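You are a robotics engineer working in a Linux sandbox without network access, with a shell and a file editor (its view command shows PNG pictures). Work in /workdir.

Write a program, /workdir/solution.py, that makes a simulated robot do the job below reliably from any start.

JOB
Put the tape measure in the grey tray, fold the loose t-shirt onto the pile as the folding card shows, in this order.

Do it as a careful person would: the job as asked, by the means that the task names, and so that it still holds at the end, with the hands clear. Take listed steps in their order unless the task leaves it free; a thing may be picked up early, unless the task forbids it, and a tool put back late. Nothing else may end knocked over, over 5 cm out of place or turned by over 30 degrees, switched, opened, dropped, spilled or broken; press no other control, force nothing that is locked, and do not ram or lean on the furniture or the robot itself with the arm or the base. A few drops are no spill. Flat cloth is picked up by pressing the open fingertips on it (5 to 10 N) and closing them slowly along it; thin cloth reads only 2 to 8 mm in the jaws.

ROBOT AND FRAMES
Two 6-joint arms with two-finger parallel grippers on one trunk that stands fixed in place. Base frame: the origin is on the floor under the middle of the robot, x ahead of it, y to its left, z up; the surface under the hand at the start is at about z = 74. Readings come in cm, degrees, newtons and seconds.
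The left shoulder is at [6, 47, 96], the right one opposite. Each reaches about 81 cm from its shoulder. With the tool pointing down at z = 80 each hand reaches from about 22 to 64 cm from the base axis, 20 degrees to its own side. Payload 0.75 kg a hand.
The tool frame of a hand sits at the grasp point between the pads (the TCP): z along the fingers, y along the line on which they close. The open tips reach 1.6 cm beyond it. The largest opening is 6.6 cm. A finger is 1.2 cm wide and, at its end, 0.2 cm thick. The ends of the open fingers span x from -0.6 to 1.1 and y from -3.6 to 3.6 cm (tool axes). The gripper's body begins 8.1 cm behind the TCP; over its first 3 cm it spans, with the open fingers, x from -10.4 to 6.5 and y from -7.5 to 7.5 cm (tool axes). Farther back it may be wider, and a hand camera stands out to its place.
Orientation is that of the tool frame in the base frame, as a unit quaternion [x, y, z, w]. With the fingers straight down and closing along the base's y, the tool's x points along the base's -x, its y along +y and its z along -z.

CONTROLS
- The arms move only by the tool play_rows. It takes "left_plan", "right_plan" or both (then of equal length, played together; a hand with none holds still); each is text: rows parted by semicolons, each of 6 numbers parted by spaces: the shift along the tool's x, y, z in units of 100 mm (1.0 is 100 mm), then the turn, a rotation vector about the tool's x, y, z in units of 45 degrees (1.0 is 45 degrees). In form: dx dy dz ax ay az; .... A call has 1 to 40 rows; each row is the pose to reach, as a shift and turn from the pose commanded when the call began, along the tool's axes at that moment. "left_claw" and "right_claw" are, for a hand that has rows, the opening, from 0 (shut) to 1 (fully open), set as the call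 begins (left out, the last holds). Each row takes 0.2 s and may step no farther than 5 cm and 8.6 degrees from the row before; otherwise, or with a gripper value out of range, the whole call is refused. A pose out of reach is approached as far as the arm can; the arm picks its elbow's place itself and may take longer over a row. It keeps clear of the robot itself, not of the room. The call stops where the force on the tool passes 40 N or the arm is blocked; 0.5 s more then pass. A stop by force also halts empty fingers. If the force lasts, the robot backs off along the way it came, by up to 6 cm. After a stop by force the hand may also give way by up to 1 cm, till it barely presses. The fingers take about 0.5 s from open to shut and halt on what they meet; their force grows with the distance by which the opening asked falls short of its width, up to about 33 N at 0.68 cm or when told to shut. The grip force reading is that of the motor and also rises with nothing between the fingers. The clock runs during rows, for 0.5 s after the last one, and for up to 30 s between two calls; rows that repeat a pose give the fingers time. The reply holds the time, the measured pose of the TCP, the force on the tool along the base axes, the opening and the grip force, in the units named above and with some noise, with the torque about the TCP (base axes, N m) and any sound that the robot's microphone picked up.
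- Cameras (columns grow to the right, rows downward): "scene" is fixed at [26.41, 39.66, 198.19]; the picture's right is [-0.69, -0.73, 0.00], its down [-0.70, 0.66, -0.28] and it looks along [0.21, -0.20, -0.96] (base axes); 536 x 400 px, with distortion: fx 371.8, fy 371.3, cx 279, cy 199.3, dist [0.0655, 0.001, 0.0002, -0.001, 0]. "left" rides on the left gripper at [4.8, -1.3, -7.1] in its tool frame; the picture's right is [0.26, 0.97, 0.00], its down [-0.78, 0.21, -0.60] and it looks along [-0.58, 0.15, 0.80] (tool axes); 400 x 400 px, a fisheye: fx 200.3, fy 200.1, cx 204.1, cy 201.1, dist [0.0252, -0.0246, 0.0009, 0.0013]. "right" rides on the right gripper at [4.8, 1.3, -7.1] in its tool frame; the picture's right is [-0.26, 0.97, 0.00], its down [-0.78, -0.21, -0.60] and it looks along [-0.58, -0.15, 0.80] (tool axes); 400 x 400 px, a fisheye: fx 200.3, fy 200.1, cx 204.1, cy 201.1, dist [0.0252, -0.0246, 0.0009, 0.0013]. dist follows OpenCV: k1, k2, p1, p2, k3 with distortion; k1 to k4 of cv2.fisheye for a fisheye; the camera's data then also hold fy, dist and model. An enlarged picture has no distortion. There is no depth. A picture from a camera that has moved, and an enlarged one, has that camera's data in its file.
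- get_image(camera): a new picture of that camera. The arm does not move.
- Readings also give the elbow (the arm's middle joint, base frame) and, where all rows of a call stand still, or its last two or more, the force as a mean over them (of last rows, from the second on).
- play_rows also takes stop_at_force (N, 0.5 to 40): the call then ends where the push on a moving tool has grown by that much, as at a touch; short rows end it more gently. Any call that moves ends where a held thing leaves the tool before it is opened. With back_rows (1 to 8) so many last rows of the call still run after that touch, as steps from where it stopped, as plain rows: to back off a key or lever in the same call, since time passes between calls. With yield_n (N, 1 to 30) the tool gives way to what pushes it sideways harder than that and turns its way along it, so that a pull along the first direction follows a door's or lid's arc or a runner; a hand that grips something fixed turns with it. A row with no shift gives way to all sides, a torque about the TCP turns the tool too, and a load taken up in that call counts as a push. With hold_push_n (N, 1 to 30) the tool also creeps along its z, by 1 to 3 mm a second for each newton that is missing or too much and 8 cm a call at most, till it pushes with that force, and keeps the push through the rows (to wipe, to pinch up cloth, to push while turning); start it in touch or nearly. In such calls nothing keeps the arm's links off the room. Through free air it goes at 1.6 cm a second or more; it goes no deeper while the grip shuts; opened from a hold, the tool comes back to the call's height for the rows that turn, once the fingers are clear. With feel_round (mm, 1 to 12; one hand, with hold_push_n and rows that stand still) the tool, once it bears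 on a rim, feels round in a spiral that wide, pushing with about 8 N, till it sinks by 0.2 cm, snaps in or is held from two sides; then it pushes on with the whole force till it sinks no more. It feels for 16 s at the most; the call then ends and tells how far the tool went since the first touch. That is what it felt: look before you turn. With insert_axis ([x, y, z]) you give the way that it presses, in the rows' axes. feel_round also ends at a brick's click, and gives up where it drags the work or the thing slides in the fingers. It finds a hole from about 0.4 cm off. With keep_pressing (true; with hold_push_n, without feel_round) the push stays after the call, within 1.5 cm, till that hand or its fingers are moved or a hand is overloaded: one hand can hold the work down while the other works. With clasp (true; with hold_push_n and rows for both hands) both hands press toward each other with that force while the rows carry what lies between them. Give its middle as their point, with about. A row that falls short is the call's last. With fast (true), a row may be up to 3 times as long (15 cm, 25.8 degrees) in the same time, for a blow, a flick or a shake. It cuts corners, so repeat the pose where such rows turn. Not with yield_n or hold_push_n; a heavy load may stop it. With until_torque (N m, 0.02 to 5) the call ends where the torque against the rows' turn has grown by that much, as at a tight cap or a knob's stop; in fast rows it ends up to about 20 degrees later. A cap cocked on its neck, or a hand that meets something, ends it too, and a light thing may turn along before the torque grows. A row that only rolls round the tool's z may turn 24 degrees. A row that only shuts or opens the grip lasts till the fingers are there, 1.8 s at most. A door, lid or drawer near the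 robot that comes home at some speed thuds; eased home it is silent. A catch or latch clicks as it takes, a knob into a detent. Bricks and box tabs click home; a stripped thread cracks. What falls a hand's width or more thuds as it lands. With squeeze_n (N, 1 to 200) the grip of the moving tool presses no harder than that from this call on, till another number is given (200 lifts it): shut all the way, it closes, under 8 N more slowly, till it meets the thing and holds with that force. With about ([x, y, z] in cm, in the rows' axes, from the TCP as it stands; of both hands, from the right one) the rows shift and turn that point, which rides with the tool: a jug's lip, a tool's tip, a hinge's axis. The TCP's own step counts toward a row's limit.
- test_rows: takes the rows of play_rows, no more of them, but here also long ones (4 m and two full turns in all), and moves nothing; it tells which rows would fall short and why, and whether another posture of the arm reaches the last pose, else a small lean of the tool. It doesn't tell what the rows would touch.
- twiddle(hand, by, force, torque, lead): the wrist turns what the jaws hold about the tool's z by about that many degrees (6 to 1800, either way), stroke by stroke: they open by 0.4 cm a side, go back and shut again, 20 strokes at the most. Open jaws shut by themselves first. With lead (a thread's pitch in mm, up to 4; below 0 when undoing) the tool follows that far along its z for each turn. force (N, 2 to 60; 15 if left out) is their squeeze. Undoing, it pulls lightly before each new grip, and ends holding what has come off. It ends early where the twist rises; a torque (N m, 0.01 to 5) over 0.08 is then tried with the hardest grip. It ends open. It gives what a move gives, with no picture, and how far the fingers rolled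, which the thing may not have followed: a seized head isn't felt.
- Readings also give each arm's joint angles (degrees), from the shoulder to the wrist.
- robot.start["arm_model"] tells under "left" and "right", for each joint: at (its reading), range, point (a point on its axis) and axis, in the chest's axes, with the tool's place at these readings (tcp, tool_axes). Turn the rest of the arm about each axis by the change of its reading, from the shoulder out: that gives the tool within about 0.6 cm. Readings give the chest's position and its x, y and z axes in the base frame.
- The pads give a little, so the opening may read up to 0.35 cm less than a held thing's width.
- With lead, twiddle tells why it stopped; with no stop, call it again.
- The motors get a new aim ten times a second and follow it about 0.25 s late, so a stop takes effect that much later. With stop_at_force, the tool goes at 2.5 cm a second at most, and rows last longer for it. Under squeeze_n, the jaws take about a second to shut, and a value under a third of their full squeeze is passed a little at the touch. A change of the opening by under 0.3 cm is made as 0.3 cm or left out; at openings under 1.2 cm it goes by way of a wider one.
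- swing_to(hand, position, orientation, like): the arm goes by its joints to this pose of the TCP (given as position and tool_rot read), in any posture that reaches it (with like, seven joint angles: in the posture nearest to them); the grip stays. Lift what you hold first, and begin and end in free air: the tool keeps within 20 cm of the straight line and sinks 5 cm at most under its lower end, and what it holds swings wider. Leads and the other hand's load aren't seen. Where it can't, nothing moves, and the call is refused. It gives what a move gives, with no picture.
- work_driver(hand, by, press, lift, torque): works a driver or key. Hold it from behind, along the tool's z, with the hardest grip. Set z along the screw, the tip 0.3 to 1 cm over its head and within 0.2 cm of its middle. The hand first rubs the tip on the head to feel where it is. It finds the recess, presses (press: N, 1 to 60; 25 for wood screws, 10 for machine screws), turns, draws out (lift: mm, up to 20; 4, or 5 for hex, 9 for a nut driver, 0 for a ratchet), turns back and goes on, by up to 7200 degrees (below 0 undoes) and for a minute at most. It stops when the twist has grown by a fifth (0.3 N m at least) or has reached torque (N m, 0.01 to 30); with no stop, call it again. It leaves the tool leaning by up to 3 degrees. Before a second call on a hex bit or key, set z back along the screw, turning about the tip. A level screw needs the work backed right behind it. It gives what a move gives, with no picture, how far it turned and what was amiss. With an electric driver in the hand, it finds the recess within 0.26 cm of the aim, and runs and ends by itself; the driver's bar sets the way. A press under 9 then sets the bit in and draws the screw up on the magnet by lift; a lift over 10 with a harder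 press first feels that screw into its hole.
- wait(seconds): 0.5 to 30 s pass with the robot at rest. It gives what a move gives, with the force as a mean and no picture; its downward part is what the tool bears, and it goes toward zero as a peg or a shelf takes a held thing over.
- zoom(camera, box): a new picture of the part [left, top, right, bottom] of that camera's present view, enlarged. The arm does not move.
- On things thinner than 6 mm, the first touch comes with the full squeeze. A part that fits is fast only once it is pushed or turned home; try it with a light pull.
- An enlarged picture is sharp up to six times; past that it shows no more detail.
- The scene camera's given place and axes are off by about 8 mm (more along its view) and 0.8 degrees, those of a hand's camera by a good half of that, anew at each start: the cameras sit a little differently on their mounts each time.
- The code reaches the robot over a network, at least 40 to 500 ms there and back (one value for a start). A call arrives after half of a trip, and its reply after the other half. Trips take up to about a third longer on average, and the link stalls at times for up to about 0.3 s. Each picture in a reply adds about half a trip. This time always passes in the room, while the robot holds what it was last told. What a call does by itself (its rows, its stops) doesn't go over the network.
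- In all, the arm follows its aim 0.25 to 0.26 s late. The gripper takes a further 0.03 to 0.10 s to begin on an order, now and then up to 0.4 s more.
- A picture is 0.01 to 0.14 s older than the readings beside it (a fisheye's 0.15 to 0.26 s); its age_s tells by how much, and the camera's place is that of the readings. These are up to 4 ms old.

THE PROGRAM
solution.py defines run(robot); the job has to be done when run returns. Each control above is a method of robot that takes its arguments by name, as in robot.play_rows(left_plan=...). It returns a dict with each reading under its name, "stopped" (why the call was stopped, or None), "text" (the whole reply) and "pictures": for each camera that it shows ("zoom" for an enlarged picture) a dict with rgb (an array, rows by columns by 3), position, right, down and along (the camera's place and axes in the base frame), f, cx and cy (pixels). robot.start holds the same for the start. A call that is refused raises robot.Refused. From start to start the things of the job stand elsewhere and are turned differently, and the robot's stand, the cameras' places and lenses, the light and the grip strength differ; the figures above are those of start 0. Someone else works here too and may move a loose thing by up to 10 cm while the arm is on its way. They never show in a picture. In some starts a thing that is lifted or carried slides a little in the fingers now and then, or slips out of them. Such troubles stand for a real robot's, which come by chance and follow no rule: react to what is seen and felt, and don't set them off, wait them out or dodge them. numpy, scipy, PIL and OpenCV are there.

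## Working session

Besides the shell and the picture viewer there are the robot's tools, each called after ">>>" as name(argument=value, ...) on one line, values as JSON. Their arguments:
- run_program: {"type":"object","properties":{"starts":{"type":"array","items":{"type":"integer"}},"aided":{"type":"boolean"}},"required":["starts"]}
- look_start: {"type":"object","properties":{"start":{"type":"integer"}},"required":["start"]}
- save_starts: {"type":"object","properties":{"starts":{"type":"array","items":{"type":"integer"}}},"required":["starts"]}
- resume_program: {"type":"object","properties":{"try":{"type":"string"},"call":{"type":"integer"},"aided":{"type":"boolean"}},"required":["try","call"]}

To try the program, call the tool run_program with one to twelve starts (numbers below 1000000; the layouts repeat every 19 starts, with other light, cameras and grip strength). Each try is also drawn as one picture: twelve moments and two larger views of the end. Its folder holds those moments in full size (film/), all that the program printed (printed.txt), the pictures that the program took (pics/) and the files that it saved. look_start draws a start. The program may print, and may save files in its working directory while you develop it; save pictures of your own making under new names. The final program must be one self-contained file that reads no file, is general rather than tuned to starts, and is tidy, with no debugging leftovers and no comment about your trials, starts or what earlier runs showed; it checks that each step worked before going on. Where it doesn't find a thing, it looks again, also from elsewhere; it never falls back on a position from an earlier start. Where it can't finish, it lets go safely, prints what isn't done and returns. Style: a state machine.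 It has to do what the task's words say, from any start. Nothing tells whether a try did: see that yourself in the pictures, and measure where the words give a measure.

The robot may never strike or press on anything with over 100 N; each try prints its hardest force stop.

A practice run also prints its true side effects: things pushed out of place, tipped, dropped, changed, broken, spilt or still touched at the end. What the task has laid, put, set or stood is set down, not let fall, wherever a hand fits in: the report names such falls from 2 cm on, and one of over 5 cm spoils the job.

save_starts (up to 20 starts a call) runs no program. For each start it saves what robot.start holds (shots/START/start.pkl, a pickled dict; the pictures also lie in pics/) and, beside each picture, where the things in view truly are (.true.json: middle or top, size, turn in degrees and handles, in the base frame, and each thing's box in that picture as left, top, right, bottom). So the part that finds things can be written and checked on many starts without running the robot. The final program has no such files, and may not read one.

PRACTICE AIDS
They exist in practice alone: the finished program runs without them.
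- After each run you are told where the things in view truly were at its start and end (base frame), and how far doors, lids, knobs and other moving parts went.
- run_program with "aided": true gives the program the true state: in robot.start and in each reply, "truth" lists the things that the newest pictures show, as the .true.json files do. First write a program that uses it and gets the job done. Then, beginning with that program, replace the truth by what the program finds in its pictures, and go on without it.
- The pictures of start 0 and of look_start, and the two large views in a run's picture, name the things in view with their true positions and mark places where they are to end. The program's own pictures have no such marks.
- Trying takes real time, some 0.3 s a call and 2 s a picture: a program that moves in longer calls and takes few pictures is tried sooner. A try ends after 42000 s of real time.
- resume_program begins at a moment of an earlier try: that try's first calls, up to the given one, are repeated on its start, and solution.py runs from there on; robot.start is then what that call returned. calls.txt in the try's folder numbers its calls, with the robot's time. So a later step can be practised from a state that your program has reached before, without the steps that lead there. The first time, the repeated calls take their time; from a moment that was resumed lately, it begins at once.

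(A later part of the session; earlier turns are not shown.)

```bash
cd /workdir && ls src dev && wc -l src/*.py solution.py && cat dev/v_21.py && cat dev/build.sh
```

```text
dev:
__pycache__
build.sh
cal1.py
cal2.py
cal3.py
cal4.py
cal5.py
cal6.py
corners.py
ed.py
elev.py
fake.py
final.py
ghost.py
hooks.py
lg.py
lg.sh
lib0.py
lib1.py
mont.py
packets.py
pics.py
pilefit.py
scene.pkl
seen.py
sh.py
smoke.py
smoke.sh
src_016
src_017
src_019
top.py
tv.py
tvis.py
v_11.py
v_13.py
v_14.py
v_16.py
v_17.py
v_18.py
v_19.py
v_20.py
v_21.py
v_cal.py
v_fake.py
v_ghost.py

src:
a_base.py
b_arms.py
c_vision.py
d_job.py
e_run.py
   179 src/a_base.py
   195 src/b_arms.py
   303 src/c_vision.py
   543 src/d_job.py
     3 src/e_run.py
  1318 solution.py
  2541 total
#     SLEEVE_TURN, left slack, SLEEVE_SHIFT
V = {31: (-44, 2.9, 1.3), 32: (-44, 2.9, 0), 33: (-44, 3.4, 0), 34: (-44, 2.4, 1.3), 35: (-44, 2.4, 0), 36: (-44, 3.4, 1.3),
     37: (-60, 2.4, 0), 38: (-60, 2.9, 0), 39: (-60, 2.4, 1.3), 40: (-60, 2.9, 1.3), 41: (-44, 2.9, -1.3), 42: (-44, 2.4, 2.5)}
class J(DevJob):
    SLEEVE_TURN, _s, SLEEVE_SHIFT = V.get(START, V[31])
    SLACK = {'left': _s, 'right': 1.9}
    def enter(self, state):
        if self.tries[state.__name__] >= (4 if state.__name__ in ('take_tape',) else 99 if state.__name__ == 'inspect_shirt' else 3): raise GiveUp('dev limit')
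        return super().enter(state)
    def return_pile(self): return None
def make(robot): return J(robot)
#!/bin/bash
# build.sh [extra files...] : without arguments the final program
cd /workdir
if [ $# = 0 ]; then cat src/a_base.py src/b_arms.py src/c_vision.py src/d_job.py src/e_run.py | grep -v '^ *self\.note(' > solution.py
else cat src/a_base.py src/b_arms.py src/c_vision.py src/d_job.py dev/hooks.py "$@" > solution.py; fi
```

>>> run_program(starts=[31,32,33,34,35,36,37,38,39,40,41,42], aided=true)

```text
start 31: the program ran to its end; ended at 207 s after 112 calls; force stops 0; side effects: works pile was pushed out of place; picture: runs/021_start31/film.png
truly, at the start (base frame, cm): tape measure middle [34.1, -13.6, 74.9], turned -41.0 degrees; works tray top [44.3, -25.5, 74.4], turned -70.0 degrees; blue t-shirt middle [49.1, 9.0, 74.2], its own corners (two of the hem, then the upper outer ends) [[24.3, 23.2, 74.2], [27.8, -9.9, 74.2], [63.2, -14.9, 74.3], [57.9, 35.3, 74.3]], the middle of its top edge [69.3, 11.2, 74.2], 100% lying open; grey tray middle [44.3, -25.5, 75.0], turned -70.0 degrees
truly, at the end (base frame, cm): tape measure middle [44.8, -25.5, 75.3], turned 29.0 degrees; works tray top [44.3, -25.5, 74.4], turned -70.0 degrees; blue t-shirt middle [29.0, -5.9, 75.5], its own corners (two of the hem, then the upper outer ends) [[20.5, -2.2, 74.4], [23.6, -9.3, 75.5], [23.7, -2.9, 75.9], [26.2, -10.7, 75.2]], the middle of its top edge [18.9, -5.9, 71.9], 23% lying open; grey tray middle [44.3, -25.5, 75.0], turned -70.0 degrees; folded blue t-shirt middle [42.7, 18.9, 77.1], turned -98.0 degrees; folded blue t-shirt middle [42.5, 18.7, 75.0], turned -101.0 degrees
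Stopped in lay_packet: the right hand cannot reach [ 52.  14. 101.]
Not done: the t-shirt does not lie neatly folded on the pile; the pile is not back in its place

start 32: the program ran to its end; ended at 232 s after 126 calls; force stops 0; side effects: works pile was pushed out of place; picture: runs/021_start32/film.png
truly, at the start (base frame, cm): tape measure middle [28.7, -18.5, 74.9], turned -78.0 degrees; works tray top [48.2, -28.9, 74.4], turned -59.0 degrees; blue t-shirt middle [49.1, 9.0, 74.2], its own corners (two of the hem, then the upper outer ends) [[24.3, 23.2, 74.2], [27.8, -9.9, 74.2], [63.2, -14.9, 74.3], [57.9, 35.3, 74.3]], the middle of its top edge [69.3, 11.2, 74.2], 100% lying open; grey tray middle [48.2, -28.9, 75.0], turned -59.0 degrees
truly, at the end (base frame, cm): tape measure middle [48.4, -28.9, 75.3], turned -15.0 degrees; works tray top [48.2, -28.9, 74.4], turned -59.0 degrees; blue t-shirt middle [42.9, 17.8, 79.6], its own corners (two of the hem, then the upper outer ends) [[51.5, 20.3, 79.8], [48.2, 9.2, 78.3], [49.8, 20.7, 79.1], [48.8, 12.2, 81.0]], the middle of its top edge [52.8, 13.8, 78.7], 27% lying open; folded blue t-shirt middle [43.7, 17.3, 77.1], turned -105.0 degrees; folded blue t-shirt middle [43.5, 17.6, 75.0], turned -107.0 degrees; grey tray middle [48.2, -28.9, 75.0], turned -59.0 degrees
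Not done: the pile is not back in its place

start 33: the program ran to its end; ended at 209 s after 122 calls; force stops 0; side effects: works pile was pushed out of place; picture: runs/021_start33/film.png
truly, at the start (base frame, cm): tape measure middle [30.6, -15.7, 74.9], turned -79.0 degrees; works tray top [43.6, -26.7, 74.4], turned -72.0 degrees; blue t-shirt middle [49.1, 9.0, 74.2], its own corners (two of the hem, then the upper outer ends) [[24.3, 23.2, 74.2], [27.8, -9.9, 74.2], [63.2, -14.9, 74.3], [57.9, 35.3, 74.3]], the middle of its top edge [69.3, 11.2, 74.2], 100% lying open; grey tray middle [43.6, -26.7, 75.0], turned -72.0 degrees
truly, at the end (base frame, cm): tape measure middle [43.7, -26.8, 75.3], turned -21.0 degrees; works tray top [43.6, -26.7, 74.4], turned -72.0 degrees; blue t-shirt middle [42.1, 16.8, 79.5], its own corners (two of the hem, then the upper outer ends) [[54.1, 22.9, 78.8], [46.7, 7.8, 79.4], [48.9, 18.6, 79.4], [46.7, 10.1, 80.4]], the middle of its top edge [52.3, 12.4, 78.3], 29% lying open; grey tray middle [43.6, -26.7, 75.0], turned -72.0 degrees; folded blue t-shirt middle [43.5, 16.6, 77.1], turned -106.0 degrees; folded blue t-shirt middle [43.3, 17.0, 75.0], turned -108.0 degrees
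Not done: the pile is not back in its place

start 34: the program ran to its end; ended at 196 s after 119 calls; force stops 1, the hardest at 40 N; side effects: works pile was pushed out of place; picture: runs/021_start34/film.png
truly, at the start (base frame, cm): tape measure middle [29.8, -14.2, 74.9], turned -65.0 degrees; works tray top [42.2, -30.0, 74.4], turned -126.0 degrees; blue t-shirt middle [49.1, 9.0, 74.2], its own corners (two of the hem, then the upper outer ends) [[24.3, 23.2, 74.2], [27.8, -9.9, 74.2], [63.2, -14.9, 74.3], [57.9, 35.3, 74.3]], the middle of its top edge [69.3, 11.2, 74.2], 100% lying open; grey tray middle [42.2, -30.0, 75.0], turned -126.0 degrees
truly, at the end (base frame, cm): tape measure middle [42.6, -30.3, 75.3], turned -48.0 degrees; works tray top [42.2, -30.0, 74.4], turned -126.0 degrees; blue t-shirt middle [41.5, 17.0, 79.9], its own corners (two of the hem, then the upper outer ends) [[51.2, 20.5, 78.3], [48.0, 11.1, 79.1], [48.9, 22.5, 79.6], [45.6, 11.2, 80.8]], the middle of its top edge [52.5, 13.0, 78.3], 24% lying open; folded blue t-shirt middle [44.0, 16.2, 77.1], turned -106.0 degrees; folded blue t-shirt middle [43.8, 16.7, 75.0], turned -109.0 degrees; grey tray middle [42.2, -30.0, 75.0], turned -126.0 degrees
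Not done: the pile is not back in its place

start 35: the program ran to its end; ended at 231 s after 126 calls; force stops 0; side effects: works pile was pushed out of place; picture: runs/021_start35/film.png
truly, at the start (base frame, cm): tape measure middle [34.4, -14.0, 74.9], turned -44.0 degrees; works tray top [33.7, -26.7, 74.4], turned -79.0 degrees; blue t-shirt middle [49.1, 9.0, 74.2], its own corners (two of the hem, then the upper outer ends) [[24.3, 23.2, 74.2], [27.8, -9.9, 74.2], [63.2, -14.9, 74.3], [57.9, 35.3, 74.3]], the middle of its top edge [69.3, 11.2, 74.2], 100% lying open; grey tray middle [33.7, -26.7, 75.0], turned -79.0 degrees
truly, at the end (base frame, cm): tape measure middle [33.3, -26.8, 75.3], turned -122.0 degrees; works tray top [33.7, -26.7, 74.4], turned -79.0 degrees; blue t-shirt middle [42.4, 17.1, 79.5], its own corners (two of the hem, then the upper outer ends) [[51.3, 23.4, 79.2], [45.5, 9.5, 79.3], [49.6, 20.2, 79.1], [49.6, 12.4, 79.1]], the middle of its top edge [53.1, 12.8, 78.3], 28% lying open; folded blue t-shirt middle [43.6, 16.6, 77.1], turned -102.0 degrees; folded blue t-shirt middle [43.4, 16.7, 75.0], turned -105.0 degrees; grey tray middle [33.7, -26.7, 75.0], turned -79.0 degrees
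Not done: the pile is not back in its place

start 36: the program ran to its end; ended at 202 s after 118 calls; force stops 0; side effects: works pile was pushed out of place; picture: runs/021_start36/film.png
truly, at the start (base frame, cm): tape measure middle [31.1, -20.7, 74.9], turned -89.0 degrees; works tray top [42.4, -27.5, 74.4], turned -63.0 degrees; blue t-shirt middle [49.1, 9.0, 74.2], its own corners (two of the hem, then the upper outer ends) [[24.3, 23.2, 74.2], [27.8, -9.9, 74.2], [63.2, -14.9, 74.3], [57.9, 35.3, 74.3]], the middle of its top edge [69.3, 11.2, 74.2], 100% lying open; grey tray middle [42.4, -27.5, 75.0], turned -63.0 degrees
truly, at the end (base frame, cm): tape measure middle [42.8, -27.7, 75.3], turned -31.0 degrees; works tray top [42.4, -27.5, 74.4], turned -63.0 degrees; blue t-shirt middle [41.6, 18.7, 79.7], its own corners (two of the hem, then the upper outer ends) [[50.5, 21.7, 78.6], [46.5, 8.5, 80.1], [48.3, 21.0, 78.8], [46.6, 12.1, 80.6]], the middle of its top edge [53.3, 17.5, 78.3], 27% lying open; folded blue t-shirt middle [43.5, 18.0, 77.1], turned -103.0 degrees; folded blue t-shirt middle [43.3, 18.2, 75.0], turned -106.0 degrees; grey tray middle [42.4, -27.5, 75.0], turned -63.0 degrees
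Not done: the pile is not back in its place

start 37: the program ran to its end; ended at 202 s after 122 calls; force stops 0; side effects: works pile was pushed out of place; picture: runs/021_start37/film.png
truly, at the start (base frame, cm): tape measure middle [31.7, -23.5, 74.9], turned -62.0 degrees; works tray top [48.3, -25.2, 74.4], turned -83.0 degrees; blue t-shirt middle [49.1, 9.1, 74.2], its own corners (two of the hem, then the upper outer ends) [[24.3, 23.2, 74.2], [27.8, -9.9, 74.2], [63.2, -14.8, 74.3], [57.9, 35.4, 74.3]], the middle of its top edge [69.3, 11.2, 74.2], 100% lying open; grey tray middle [48.3, -25.2, 75.0], turned -83.0 degrees
truly, at the end (base frame, cm): tape measure middle [48.6, -25.0, 75.3], turned -49.0 degrees; works tray top [48.3, -25.2, 74.4], turned -83.0 degrees; blue t-shirt middle [41.2, 18.8, 79.6], its own corners (two of the hem, then the upper outer ends) [[48.4, 26.3, 80.7], [46.8, 9.4, 79.0], [48.2, 22.9, 79.2], [46.7, 12.7, 80.0]], the middle of its top edge [51.9, 15.8, 78.3], 28% lying open; grey tray middle [48.3, -25.2, 75.0], turned -83.0 degrees; folded blue t-shirt middle [42.5, 18.6, 77.1], turned -103.0 degrees; folded blue t-shirt middle [42.3, 18.8, 75.0], turned -106.0 degrees
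Not done: the pile is not back in its place

start 38: the program ran to its end; ended at 234 s after 129 calls; force stops 2, the hardest at 40 N; side effects: works pile was pushed out of place; picture: runs/021_start38/film.png
truly, at the start (base frame, cm): tape measure middle [29.2, -17.6, 74.9], turned -51.0 degrees; works tray top [40.9, -30.4, 74.4], turned -58.0 degrees; blue t-shirt middle [49.1, 9.0, 74.2], its own corners (two of the hem, then the upper outer ends) [[24.3, 23.2, 74.2], [27.8, -9.9, 74.2], [63.2, -14.9, 74.3], [57.9, 35.3, 74.3]], the middle of its top edge [69.3, 11.2, 74.2], 100% lying open; grey tray middle [40.9, -30.4, 75.0], turned -58.0 degrees
truly, at the end (base frame, cm): tape measure middle [41.0, -30.5, 75.3], turned 29.0 degrees; works tray top [40.9, -30.4, 74.4], turned -58.0 degrees; blue t-shirt middle [39.9, 19.3, 79.6], its own corners (two of the hem, then the upper outer ends) [[49.3, 22.7, 78.8], [44.2, 10.7, 79.4], [46.3, 21.8, 79.0], [45.0, 13.1, 80.5]], the middle of its top edge [51.1, 15.9, 78.3], 27% lying open; grey tray middle [40.9, -30.4, 75.0], turned -58.0 degrees; folded blue t-shirt middle [42.4, 18.5, 77.1], turned -104.0 degrees; folded blue t-shirt middle [42.2, 18.8, 75.0], turned -106.0 degrees
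Not done: the pile is not back in its place

start 39: the program ran to its end; ended at 222 s after 119 calls; force stops 1, the hardest at 40 N; side effects: works pile was pushed out of place; picture: runs/021_start39/film.png
truly, at the start (base frame, cm): tape measure middle [36.0, -22.0, 74.9], turned -80.0 degrees; works tray top [45.8, -24.9, 74.4], turned -93.0 degrees; blue t-shirt middle [49.1, 9.0, 74.2], its own corners (two of the hem, then the upper outer ends) [[24.3, 23.2, 74.2], [27.8, -9.9, 74.2], [63.2, -14.9, 74.3], [57.9, 35.3, 74.3]], the middle of its top edge [69.3, 11.2, 74.2], 100% lying open; grey tray middle [45.8, -24.9, 75.0], turned -93.0 degrees
truly, at the end (base frame, cm): tape measure middle [46.1, -24.8, 75.3], turned -63.0 degrees; works tray top [45.8, -24.9, 74.4], turned -93.0 degrees; blue t-shirt middle [41.3, 19.0, 79.8], its own corners (two of the hem, then the upper outer ends) [[50.9, 22.3, 78.7], [49.2, 13.2, 79.3], [46.9, 23.6, 80.5], [44.1, 11.2, 81.5]], the middle of its top edge [51.8, 14.6, 78.6], 25% lying open; grey tray middle [45.8, -24.9, 75.0], turned -93.0 degrees; folded blue t-shirt middle [42.6, 18.4, 77.1], turned -103.0 degrees; folded blue t-shirt middle [42.4, 18.6, 75.0], turned -106.0 degrees
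Not done: the pile is not back in its place

start 40: the program ran to its end; ended at 226 s after 118 calls; force stops 0; side effects: works pile was pushed out of place; picture: runs/021_start40/film.png
truly, at the start (base frame, cm): tape measure middle [35.6, -25.0, 74.9], turned -83.0 degrees; works tray top [47.1, -25.8, 74.4], turned -68.0 degrees; blue t-shirt middle [49.1, 9.0, 74.2], its own corners (two of the hem, then the upper outer ends) [[24.3, 23.2, 74.2], [27.8, -9.9, 74.2], [63.2, -14.9, 74.3], [57.9, 35.3, 74.3]], the middle of its top edge [69.3, 11.2, 74.2], 100% lying open; grey tray middle [47.1, -25.8, 75.0], turned -68.0 degrees
truly, at the end (base frame, cm): tape measure middle [47.6, -25.6, 75.3], turned -56.0 degrees; works tray top [47.1, -25.8, 74.4], turned -68.0 degrees; blue t-shirt middle [41.1, 18.9, 79.6], its own corners (two of the hem, then the upper outer ends) [[50.8, 24.2, 78.5], [48.3, 10.6, 79.1], [45.3, 24.5, 80.6], [46.6, 12.3, 80.9]], the middle of its top edge [52.2, 15.1, 78.3], 27% lying open; grey tray middle [47.1, -25.8, 75.0], turned -68.0 degrees; folded blue t-shirt middle [43.2, 18.0, 77.1], turned -104.0 degrees; folded blue t-shirt middle [43.1, 18.2, 75.0], turned -107.0 degrees
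Not done: the pile is not back in its place

start 41: the program ran to its end; ended at 240 s after 118 calls; force stops 0; side effects: works pile was pushed out of place; picture: runs/021_start41/film.png
truly, at the start (base frame, cm): tape measure middle [30.3, -22.2, 74.9], turned -56.0 degrees; works tray top [49.6, -28.9, 74.4], turned -79.0 degrees; blue t-shirt middle [49.1, 9.0, 74.2], its own corners (two of the hem, then the upper outer ends) [[24.3, 23.2, 74.2], [27.8, -9.9, 74.2], [63.2, -14.9, 74.3], [57.9, 35.3, 74.3]], the middle of its top edge [69.3, 11.2, 74.2], 100% lying open; grey tray middle [49.6, -28.9, 75.0], turned -79.0 degrees
truly, at the end (base frame, cm): tape measure middle [49.9, -29.3, 75.3], turned -26.0 degrees; works tray top [49.6, -28.9, 74.4], turned -79.0 degrees; blue t-shirt middle [41.4, 18.5, 79.5], its own corners (two of the hem, then the upper outer ends) [[50.4, 22.7, 78.9], [49.5, 10.1, 79.0], [46.0, 22.1, 79.6], [46.1, 11.0, 80.7]], the middle of its top edge [52.7, 15.0, 78.3], 27% lying open; folded blue t-shirt middle [43.5, 17.8, 77.1], turned -104.0 degrees; folded blue t-shirt middle [43.3, 18.1, 75.0], turned -106.0 degrees; grey tray middle [49.6, -28.9, 75.0], turned -79.0 degrees
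Not done: the pile is not back in its place

start 42: the program ran to its end; ended at 198 s after 119 calls; force stops 0; side effects: works pile was pushed out of place; picture: runs/021_start42/film.png
truly, at the start (base frame, cm): tape measure middle [36.2, -20.1, 74.9], turned -60.0 degrees; works tray top [47.7, -25.5, 74.4], turned -70.0 degrees; blue t-shirt middle [49.1, 9.1, 74.2], its own corners (two of the hem, then the upper outer ends) [[24.3, 23.2, 74.2], [27.8, -9.9, 74.2], [63.2, -14.8, 74.3], [57.9, 35.4, 74.3]], the middle of its top edge [69.3, 11.2, 74.2], 100% lying open; grey tray middle [47.7, -25.5, 75.0], turned -70.0 degrees
truly, at the end (base frame, cm): tape measure middle [48.1, -25.5, 75.3], turned -14.0 degrees; works tray top [47.7, -25.5, 74.4], turned -70.0 degrees; blue t-shirt middle [40.4, 19.4, 79.9], its own corners (two of the hem, then the upper outer ends) [[47.2, 21.3, 78.9], [47.6, 13.3, 78.6], [47.5, 22.5, 78.6], [45.5, 13.8, 79.6]], the middle of its top edge [52.0, 18.6, 78.3], 25% lying open; folded blue t-shirt middle [43.6, 18.7, 77.1], turned -101.0 degrees; folded blue t-shirt middle [43.4, 18.7, 75.0], turned -104.0 degrees
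Not done: the pile is not back in its place
```

```bash
cd /workdir && cat src/a_base.py src/b_arms.py
```

```text
"""Put the tape measure in the tray, then fold the loose t-shirt onto the pile.

The shirt is folded as the card shows: face down, sides and sleeves in, hem up
to the collar, turned over onto the pile. The last step takes both hands, so the
pile is slid to where both reach it and is put back in its place afterwards.

Lengths are in cm and angles in degrees, in the robot's base frame.
"""
from collections import Counter

import cv2
import numpy as np
from scipy import ndimage
from scipy.optimize import least_squares
from scipy.spatial.transform import Rotation

HANDS = ("left", "right")
SIDE = {"left": 1, "right": -1}
UP = np.array([0.0, 0.0, 1.0])
TABLE = 74.0
FLAT_CLOTH = TABLE + 0.3

# The arms: link lengths, the fingertips in the tool frame, the largest opening.
UPPER_ARM, ELBOW_OFFSET = np.hypot(30, 6), np.degrees(np.arctan2(6, 30))
FOREARM, HAND = 30.0, 20.0
TIP = np.array([0.0, 0.0, 1.6])
OPEN = 6.6
ROLL_RANGE = 167

# The things. The shirt's half outline runs from the hem's corner to the neck,
# as (distance from the hem, distance from the middle line).
TAPE_WIDTH, TAPE_HEIGHT = 5.0, 1.8
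TRAY_SIZE, TRAY_HEIGHT, TRAY_FLOOR = (11.0, 9.0), 2.0, 0.4
PILE_LENGTH, PILE_WIDTH, PILE_HEIGHT = 22.9, 18.9, 4.2
PILE_LEVEL, STACK_LEVEL = 2.7, 3.8  # the height of its outline, without and with the shirt
PILE_OFFSET, PILE_DRAG = 1.2, 9.0  # its middle lies so far toward the collar; it bears at about this radius
HEM_CORNER, CUFF_TOP, SHOULDER = (0.0, 16.65), (34.2, 25.5), (41.2, 14.4)
COLLAR = [(44.0, 6.6), (45.3, 5.4), (43.9, 2.8), (43.5, 0.0)]
SHIRT_HALF = [HEM_CORNER, (26.4, 16.6), (24.9, 20.3), CUFF_TOP, SHOULDER] + COLLAR
SHIRT_LENGTH = 43.5


class GiveUp(Exception):
    """The job cannot be carried on."""


# ---------------------------------------------------------------- geometry

def vec(*numbers):
    return np.array(numbers, float)


def at(point, z):
    return vec(point[0], point[1], z)


def toward(heading):
    return vec(np.cos(np.radians(heading)), np.sin(np.radians(heading)), 0)


def heading_of(direction):
    return np.degrees(np.arctan2(direction[1], direction[0]))


def wrap(angle):
    return (angle + 180) % 360 - 180


def turn(axis, angle):
    return Rotation.from_euler(axis, angle, degrees=True)


def pointing(heading, slope=0, roll=0):
    """Tool rotation: fingers tipped from straight down toward heading, then rolled."""
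    return turn("z", heading) * turn("y", 180 - slope) * turn("z", roll)


class Frame:
    """A place and heading on the table; s runs along the heading, t to its left."""

    def __init__(self, origin, heading):
        self.origin = at(origin, TABLE)
        self.heading = heading
        self.axes = np.array([toward(heading), toward(heading + 90)])

    def point(self, s, t, height=0.0):
        return self.origin + vec(s, t) @ self.axes + UP * height

    def polygon(self, corners):
        return (self.origin + np.asarray(corners) @ self.axes)[:, :2]

    def local(self, points):
        return (np.asarray(points)[..., :2] - self.origin[:2]) @ self.axes[:, :2].T

    def is_near(self, other, distance, angle):
        return abs(self.origin - other.origin).max() < distance and abs(wrap(self.heading - other.heading)) < angle


def mirrored(half):
    return [(s, -t) for s, t in half[::-1]]


def shoulder_line(t):
    """Distance from the hem to the shirt's top edge, t from the middle line."""
    return np.interp(abs(t), [COLLAR[0][1], SHOULDER[1], CUFF_TOP[1]],
                     [COLLAR[0][0], SHOULDER[0], CUFF_TOP[0]])


def folded_half(at_hem, at_top):
    """Half outline of the shirt with that side folded in."""
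    return [(0.0, at_hem), (shoulder_line(at_top), at_top)] + COLLAR


def whole_shirt():
    return SHIRT_HALF + mirrored(SHIRT_HALF)


def one_side_in(at_hem, at_top):
    return SHIRT_HALF + mirrored(folded_half(at_hem, at_top))


def strip(at_hem, at_top, length):
    """Outline of the shirt with both sides folded in, that wide at the hem and at the top."""
    half = [(s * length / SHIRT_LENGTH, t) for s, t in folded_half(at_hem / 2, at_top / 2)]
    return half + mirrored(half)


def packet(length, width):
    """Outline of a fully folded shirt about its middle; length is from the fold to the neck."""
    half = [(-length / 2, width / 2 - 1.2), (1.2 - length / 2, width / 2), (length / 2 - 1.2, width / 2)]
    half += [(s - SHIRT_LENGTH + length / 2, t) for s, t in COLLAR]
    return half + mirrored(half)


def rectangle(length, width, chamfer=1.0):
    s, t = length / 2, width / 2
    half = [(-s, t - chamfer), (chamfer - s, t), (s - chamfer, t), (s, t - chamfer)]
    return half + mirrored(half)


def distance_to_outline(points, polygon):
    sides = np.roll(polygon, -1, 0) - polygon
    offsets = points[:, None] - polygon
    share = np.clip((offsets * sides).sum(2) / ((sides ** 2).sum(1) + 1e-9), 0, 1)
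    return np.linalg.norm(offsets - share[..., None] * sides, axis=2).min(1)


def soften(misses, scale):
    """Misses in units of scale, with the large ones counting for little."""
    return np.sqrt(np.log1p((misses / scale) ** 2))


def fit_outline(points, shape, frame, sizes=()):
    """Fit shape(*sizes), lying in a frame, to edge points: frame, sizes, misfit.

    A size that the points leave open stays as it was given.
    """
    def misses(x):
        return distance_to_outline(points, Frame(x[:2], x[2]).polygon(shape(*x[3:])))

    x = np.r_[frame.origin[:2], frame.heading, sizes]
    for scale in (2.0, 0.4):
        x = least_squares(lambda x: np.r_[soften(misses(x), scale), (x[3:] - sizes) / scale / 1.5], x, max_nfev=80).x
    return Frame(x[:2], x[2]), x[3:], np.percentile(misses(x), 90)


def completed(points, polygon):
    """Edge points, with the polygon's own where a stretch of the edge was not seen."""
    own = np.vstack([np.linspace(a, b, int(2 * np.linalg.norm(b - a)) + 2)
                     for a, b in zip(polygon, np.roll(polygon, -1, 0))])
    return np.vstack([points, own[np.linalg.norm(own[:, None] - points, axis=2).min(1) > 1.5]])


def crossing(points, through, heading):
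    """How far from a point, along that heading, an outline's edge points lie."""
    along, across = Frame(through, heading).local(points).T
    along, across = along[along > 0], abs(across[along > 0])
    return np.median(along[across <= max(1.0, across.min())])


# -------------------------------------------------------------------- arms

class Arms:
    """Moves the hands. A pose is the true (fingertip position, tool rotation).

    The motors' readings are a little off; joint_error and offset are what has to
    be added to the read joint angles and to the fingertips that follow from them.
    """

    def __init__(self, robot):
        self.robot = robot
        self.state = robot.start
        chest = np.array(robot.start["chest position"], float)
        self.shoulder = {h: chest + robot.start["arm_model"][h]["point"][1] for h in HANDS}
        self.joint_error = {h: np.zeros(6) for h in HANDS}
        self.offset = {h: np.zeros(3) for h in HANDS}
        self.shut = dict.fromkeys(HANDS, False)

    def call(self, name, **arguments):
        reply = getattr(self.robot, name)(**arguments)
        if "left_position" in reply:
            self.state = reply
        return reply

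    def reading(self, hand):
        """The read pose, and the read joint angles with the same signs for both arms."""
        tool = Rotation.from_quat(self.state[hand + "_tool_rot"])
        q, sign = self.state[hand + "_joint angles"], -SIDE[hand]
        return (self.state[hand + "_position"] + tool.apply(TIP), tool,
                vec(sign * q[0], q[1], q[3], sign * q[4], q[5], sign * q[6]))

    def error(self, hand, q):
        """The shift and rotation from the read pose to the true one, at read angles q."""
        read_points, read_tool = self.links(hand, q)
        points, tool = self.links(hand, q + self.joint_error[hand])
        return points[3] - read_points[3] + self.offset[hand], tool * read_tool.inv()

    def pose(self, hand):
        tip, tool, q = self.reading(hand)
        shift, rotation = self.error(hand, q)
        return tip + shift, rotation * tool

    def as_read(self, hand, tip, tool):
        shift, rotation = self.error(hand, self.angles(hand, tip, tool) - self.joint_error[hand])
        return tip - shift, rotation.inv() * tool

    def tip(self, hand):
        return self.pose(hand)[0]

    def rotation(self, hand):
        return self.pose(hand)[1]

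    def joints(self, hand):
        return self.reading(hand)[2] + self.joint_error[hand]

    def opening(self, hand):
        return self.state[hand + "_gripper_width"]

    def links(self, hand, q):
        """Shoulder, elbow, wrist and fingertips at joint angles q, and the tool rotation."""
        waist = turn("z", q[0])
        forearm = waist * turn("y", q[1] + q[2])
        tool = forearm * turn("ZYZ", q[3:])
        shoulder = self.shoulder[hand]
        elbow = shoulder + (waist * turn("y", q[1] + ELBOW_OFFSET)).apply(UP * UPPER_ARM)
        wrist = elbow + forearm.apply(UP * FOREARM)
        return np.array([shoulder, elbow, wrist, wrist + tool.apply(UP * HAND + TIP)]), tool

    def angles(self, hand, tip, tool):
        """The waist, shoulder, elbow and three wrist angles for a pose."""
        wrist = tip - tool.apply(UP * HAND + TIP) - self.shoulder[hand]
        span = np.clip(np.linalg.norm(wrist), 1, UPPER_ARM + FOREARM - 0.01)
        bend = np.degrees(np.arccos((span ** 2 - UPPER_ARM ** 2 - FOREARM ** 2) / (2 * UPPER_ARM * FOREARM)))
        rise = np.arccos((UPPER_ARM ** 2 + span ** 2 - FOREARM ** 2) / (2 * UPPER_ARM * span))
        upper = np.degrees(np.arctan2(np.hypot(*wrist[:2]), wrist[2]) - rise)
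        forearm = turn("z", heading_of(wrist)) * turn("y", upper + bend)
        return np.r_[heading_of(wrist), upper - ELBOW_OFFSET, bend + ELBOW_OFFSET,
                     (forearm.inv() * tool).as_euler("ZYZ", degrees=True)]

    def within_reach(self, hand, tip, tool):
        q = self.angles(hand, tip, tool)
        return q[1] < 67.5 and 38 < q[2] < 175 and q[4] < 123.5

    def reaching(self, hand, tip, tool, axis=None):
        """The pose, with the tool leant outward (about axis, if given) as far as it must."""
        fingers, outward = tool.apply(UP), tip - self.shoulder[hand]
        if axis is None:
            axis = np.cross(fingers, outward)
        axis = axis / np.linalg.norm(axis) * np.sign(np.cross(axis, fingers) @ outward)
        for angle in range(90):
            leant = Rotation.from_rotvec(axis * angle, degrees=True) * tool
            if self.within_reach(hand, tip, leant):
                return tip, leant
        raise GiveUp(f"the {hand} hand cannot reach {np.round(tip)}")

    def level(self, hand, tip, closing, tilt=0, roll=90, lean=0):
        """A pose closing along that heading, with the rear fingertip lower only by tilt."""
        tool = pointing(closing, tilt, roll) * turn("y", lean)
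        return self.reaching(hand, tip, tool, tool.apply([0, 1, 0]))

    def first_roll(self, hand, tip, heading, slope, sense):
        """The roll, fingers one above the other, that leaves room for half a turn in that sense."""
        angle = self.angles(hand, *self.reaching(hand, tip, pointing(heading, slope, 90)))[5]
        return 90 if -ROLL_RANGE < sense * angle <= 180 - ROLL_RANGE else -90

    def unwound(self, hand, poses):
        """The poses, one after the other, rolled only as far as the wrist goes."""
        q, result = self.joints(hand), []
        angle, last = q[5], q[5] + (180 if q[4] < 0 else 0)
        for tip, tool in poses:
            solved = self.angles(hand, tip, tool)[5]
            angle, last = angle + wrap(solved - last), solved
            result.append((tip, tool * turn("z", np.clip(angle, -ROLL_RANGE, ROLL_RANGE) - angle)))
        return result

    def play(self, ways, step=4.0, swing=8.4, opening=None, **options):
        """Take the hands through their lists of poses, together and in straight lines."""
        rows = {h: [self.as_read(h, *self.pose(h))] for h in ways}
        for goals in zip(*([self.as_read(h, *pose) for pose in way] for h, way in ways.items())):
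            legs = {h: (rows[h][-1], tip, (rows[h][-1][1].inv() * tool).as_rotvec())
                    for h, (tip, tool) in zip(ways, goals)}
            count = int(max(max(np.linalg.norm(tip - begin[0]) / step,
                                np.degrees(np.linalg.norm(rotvec)) / swing)
                            for begin, tip, rotvec in legs.values())) + 1
            for h, ((tip0, tool0), tip, rotvec) in legs.items():
                rows[h] += [(tip0 + (tip - tip0) * u, tool0 * Rotation.from_rotvec(rotvec * u))
                            for u in np.arange(1, count + 1) / count]
        if opening is not None:
            for h, width in zip(ways, np.resize(opening, 2).tolist()):
                options[h + "_claw"], self.shut[h] = width / OPEN, width == 0
        for first in range(0, len(next(iter(rows.values()))) - 1, 40):
            plans = {h + "_plan": "; ".join(self.row(r[first], pose) for pose in r[first + 1:first + 41])
                     for h, r in rows.items()}
            if self.call("play_rows", **plans, **options)["stopped"]:
                return False
        return True

    @staticmethod
    def row(start, pose):
        (tip0, tool0), (tip, tool) = start, pose
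        shift = tool0.inv().apply(tip - tool.apply(TIP) - tip0 + tool0.apply(TIP)) / 10
        rotation = (tool0.inv() * tool).as_rotvec(degrees=True) / 45
        return " ".join(f"{x:.4f}" for x in (*shift, *rotation))

    def move(self, ways, **options):
        """As play, but leaning the tools where a pose is out of reach."""
        return self.play({h: [self.reaching(h, *pose) for pose in way] for h, way in ways.items()},
                         **options)

    def shift(self, shifts, **options):
        return self.move({h: [(self.tip(h) + d, self.rotation(h))] for h, d in shifts.items()},
                         **options)

    def stay(self, hands, rows=1, **options):
        return self.play({h: [self.pose(h)] * rows for h in hands}, **options)

    def downward(self, hands):
        """Straight down in the tools' axes, for pressing on the table."""
        return [float(x) for x in np.mean([self.rotation(h).inv().apply(-UP) for h in hands], 0)]

    def travel(self, goals, **options):
        """Go through free air by the joints, so that no wrist winds up on the way."""
        goals = {h: self.reaching(h, *pose) for h, pose in goals.items()}
        first = {h: self.joints(h) for h in goals}
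        last = {h: self.angles(h, *pose) for h, pose in goals.items()}
        count = 2 + int(max(np.max(abs(last[h] - first[h]) / [10, 10, 12, 16, 14, 16]) for h in goals))
        ways = {h: [] for h in goals}
        for h in goals:
            for u in np.arange(1, count + 1) / count:
                points, tool = self.links(h, first[h] + (last[h] - first[h]) * u)
                floor = self.tip(h)[2] * (1 - u) + goals[h][0][2] * u
                ways[h].append((at(points[3], max(points[3][2], floor)), tool))
        self.play(ways, step=14, swing=25, fast=True, **options)
        for h, (tip, tool) in goals.items():
            if abs(self.joints(h) - last[h]).max() > 25:
                self.swing(h, tip + UP * 4, tool, last[h])

    def swing(self, hand, tip, tool, q):
        sign = -SIDE[hand]
        like = sign * q[0], q[1], 0, q[2], sign * q[3], q[4], sign * q[5]
        tip, tool = self.as_read(hand, tip, tool)
        self.call("swing_to", hand=hand, like=[float(x) for x in like],
                  position=(tip - tool.apply(TIP)).tolist(), orientation=tool.as_quat().tolist())

    def sight_gap(self, hand, q, eye, points):
        """By how much the lines of sight from eye to points miss the arm at angles q."""
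        shoulder, elbow, wrist, tip = self.links(hand, q)[0]
        centres = np.vstack([np.linspace(shoulder, elbow, 6), np.linspace(elbow, wrist, 6),
                             np.linspace(wrist, tip, 6)[1:4]])
        radii = np.r_[[6.0] * 12, 7.0, 9.0, 8.5]
        rays = (points - eye) / np.linalg.norm(points - eye, axis=1)[:, None]
        gaps = np.linalg.norm(np.cross(rays[:, None], centres - eye), axis=2) - radii
        return gaps.min(1)
```

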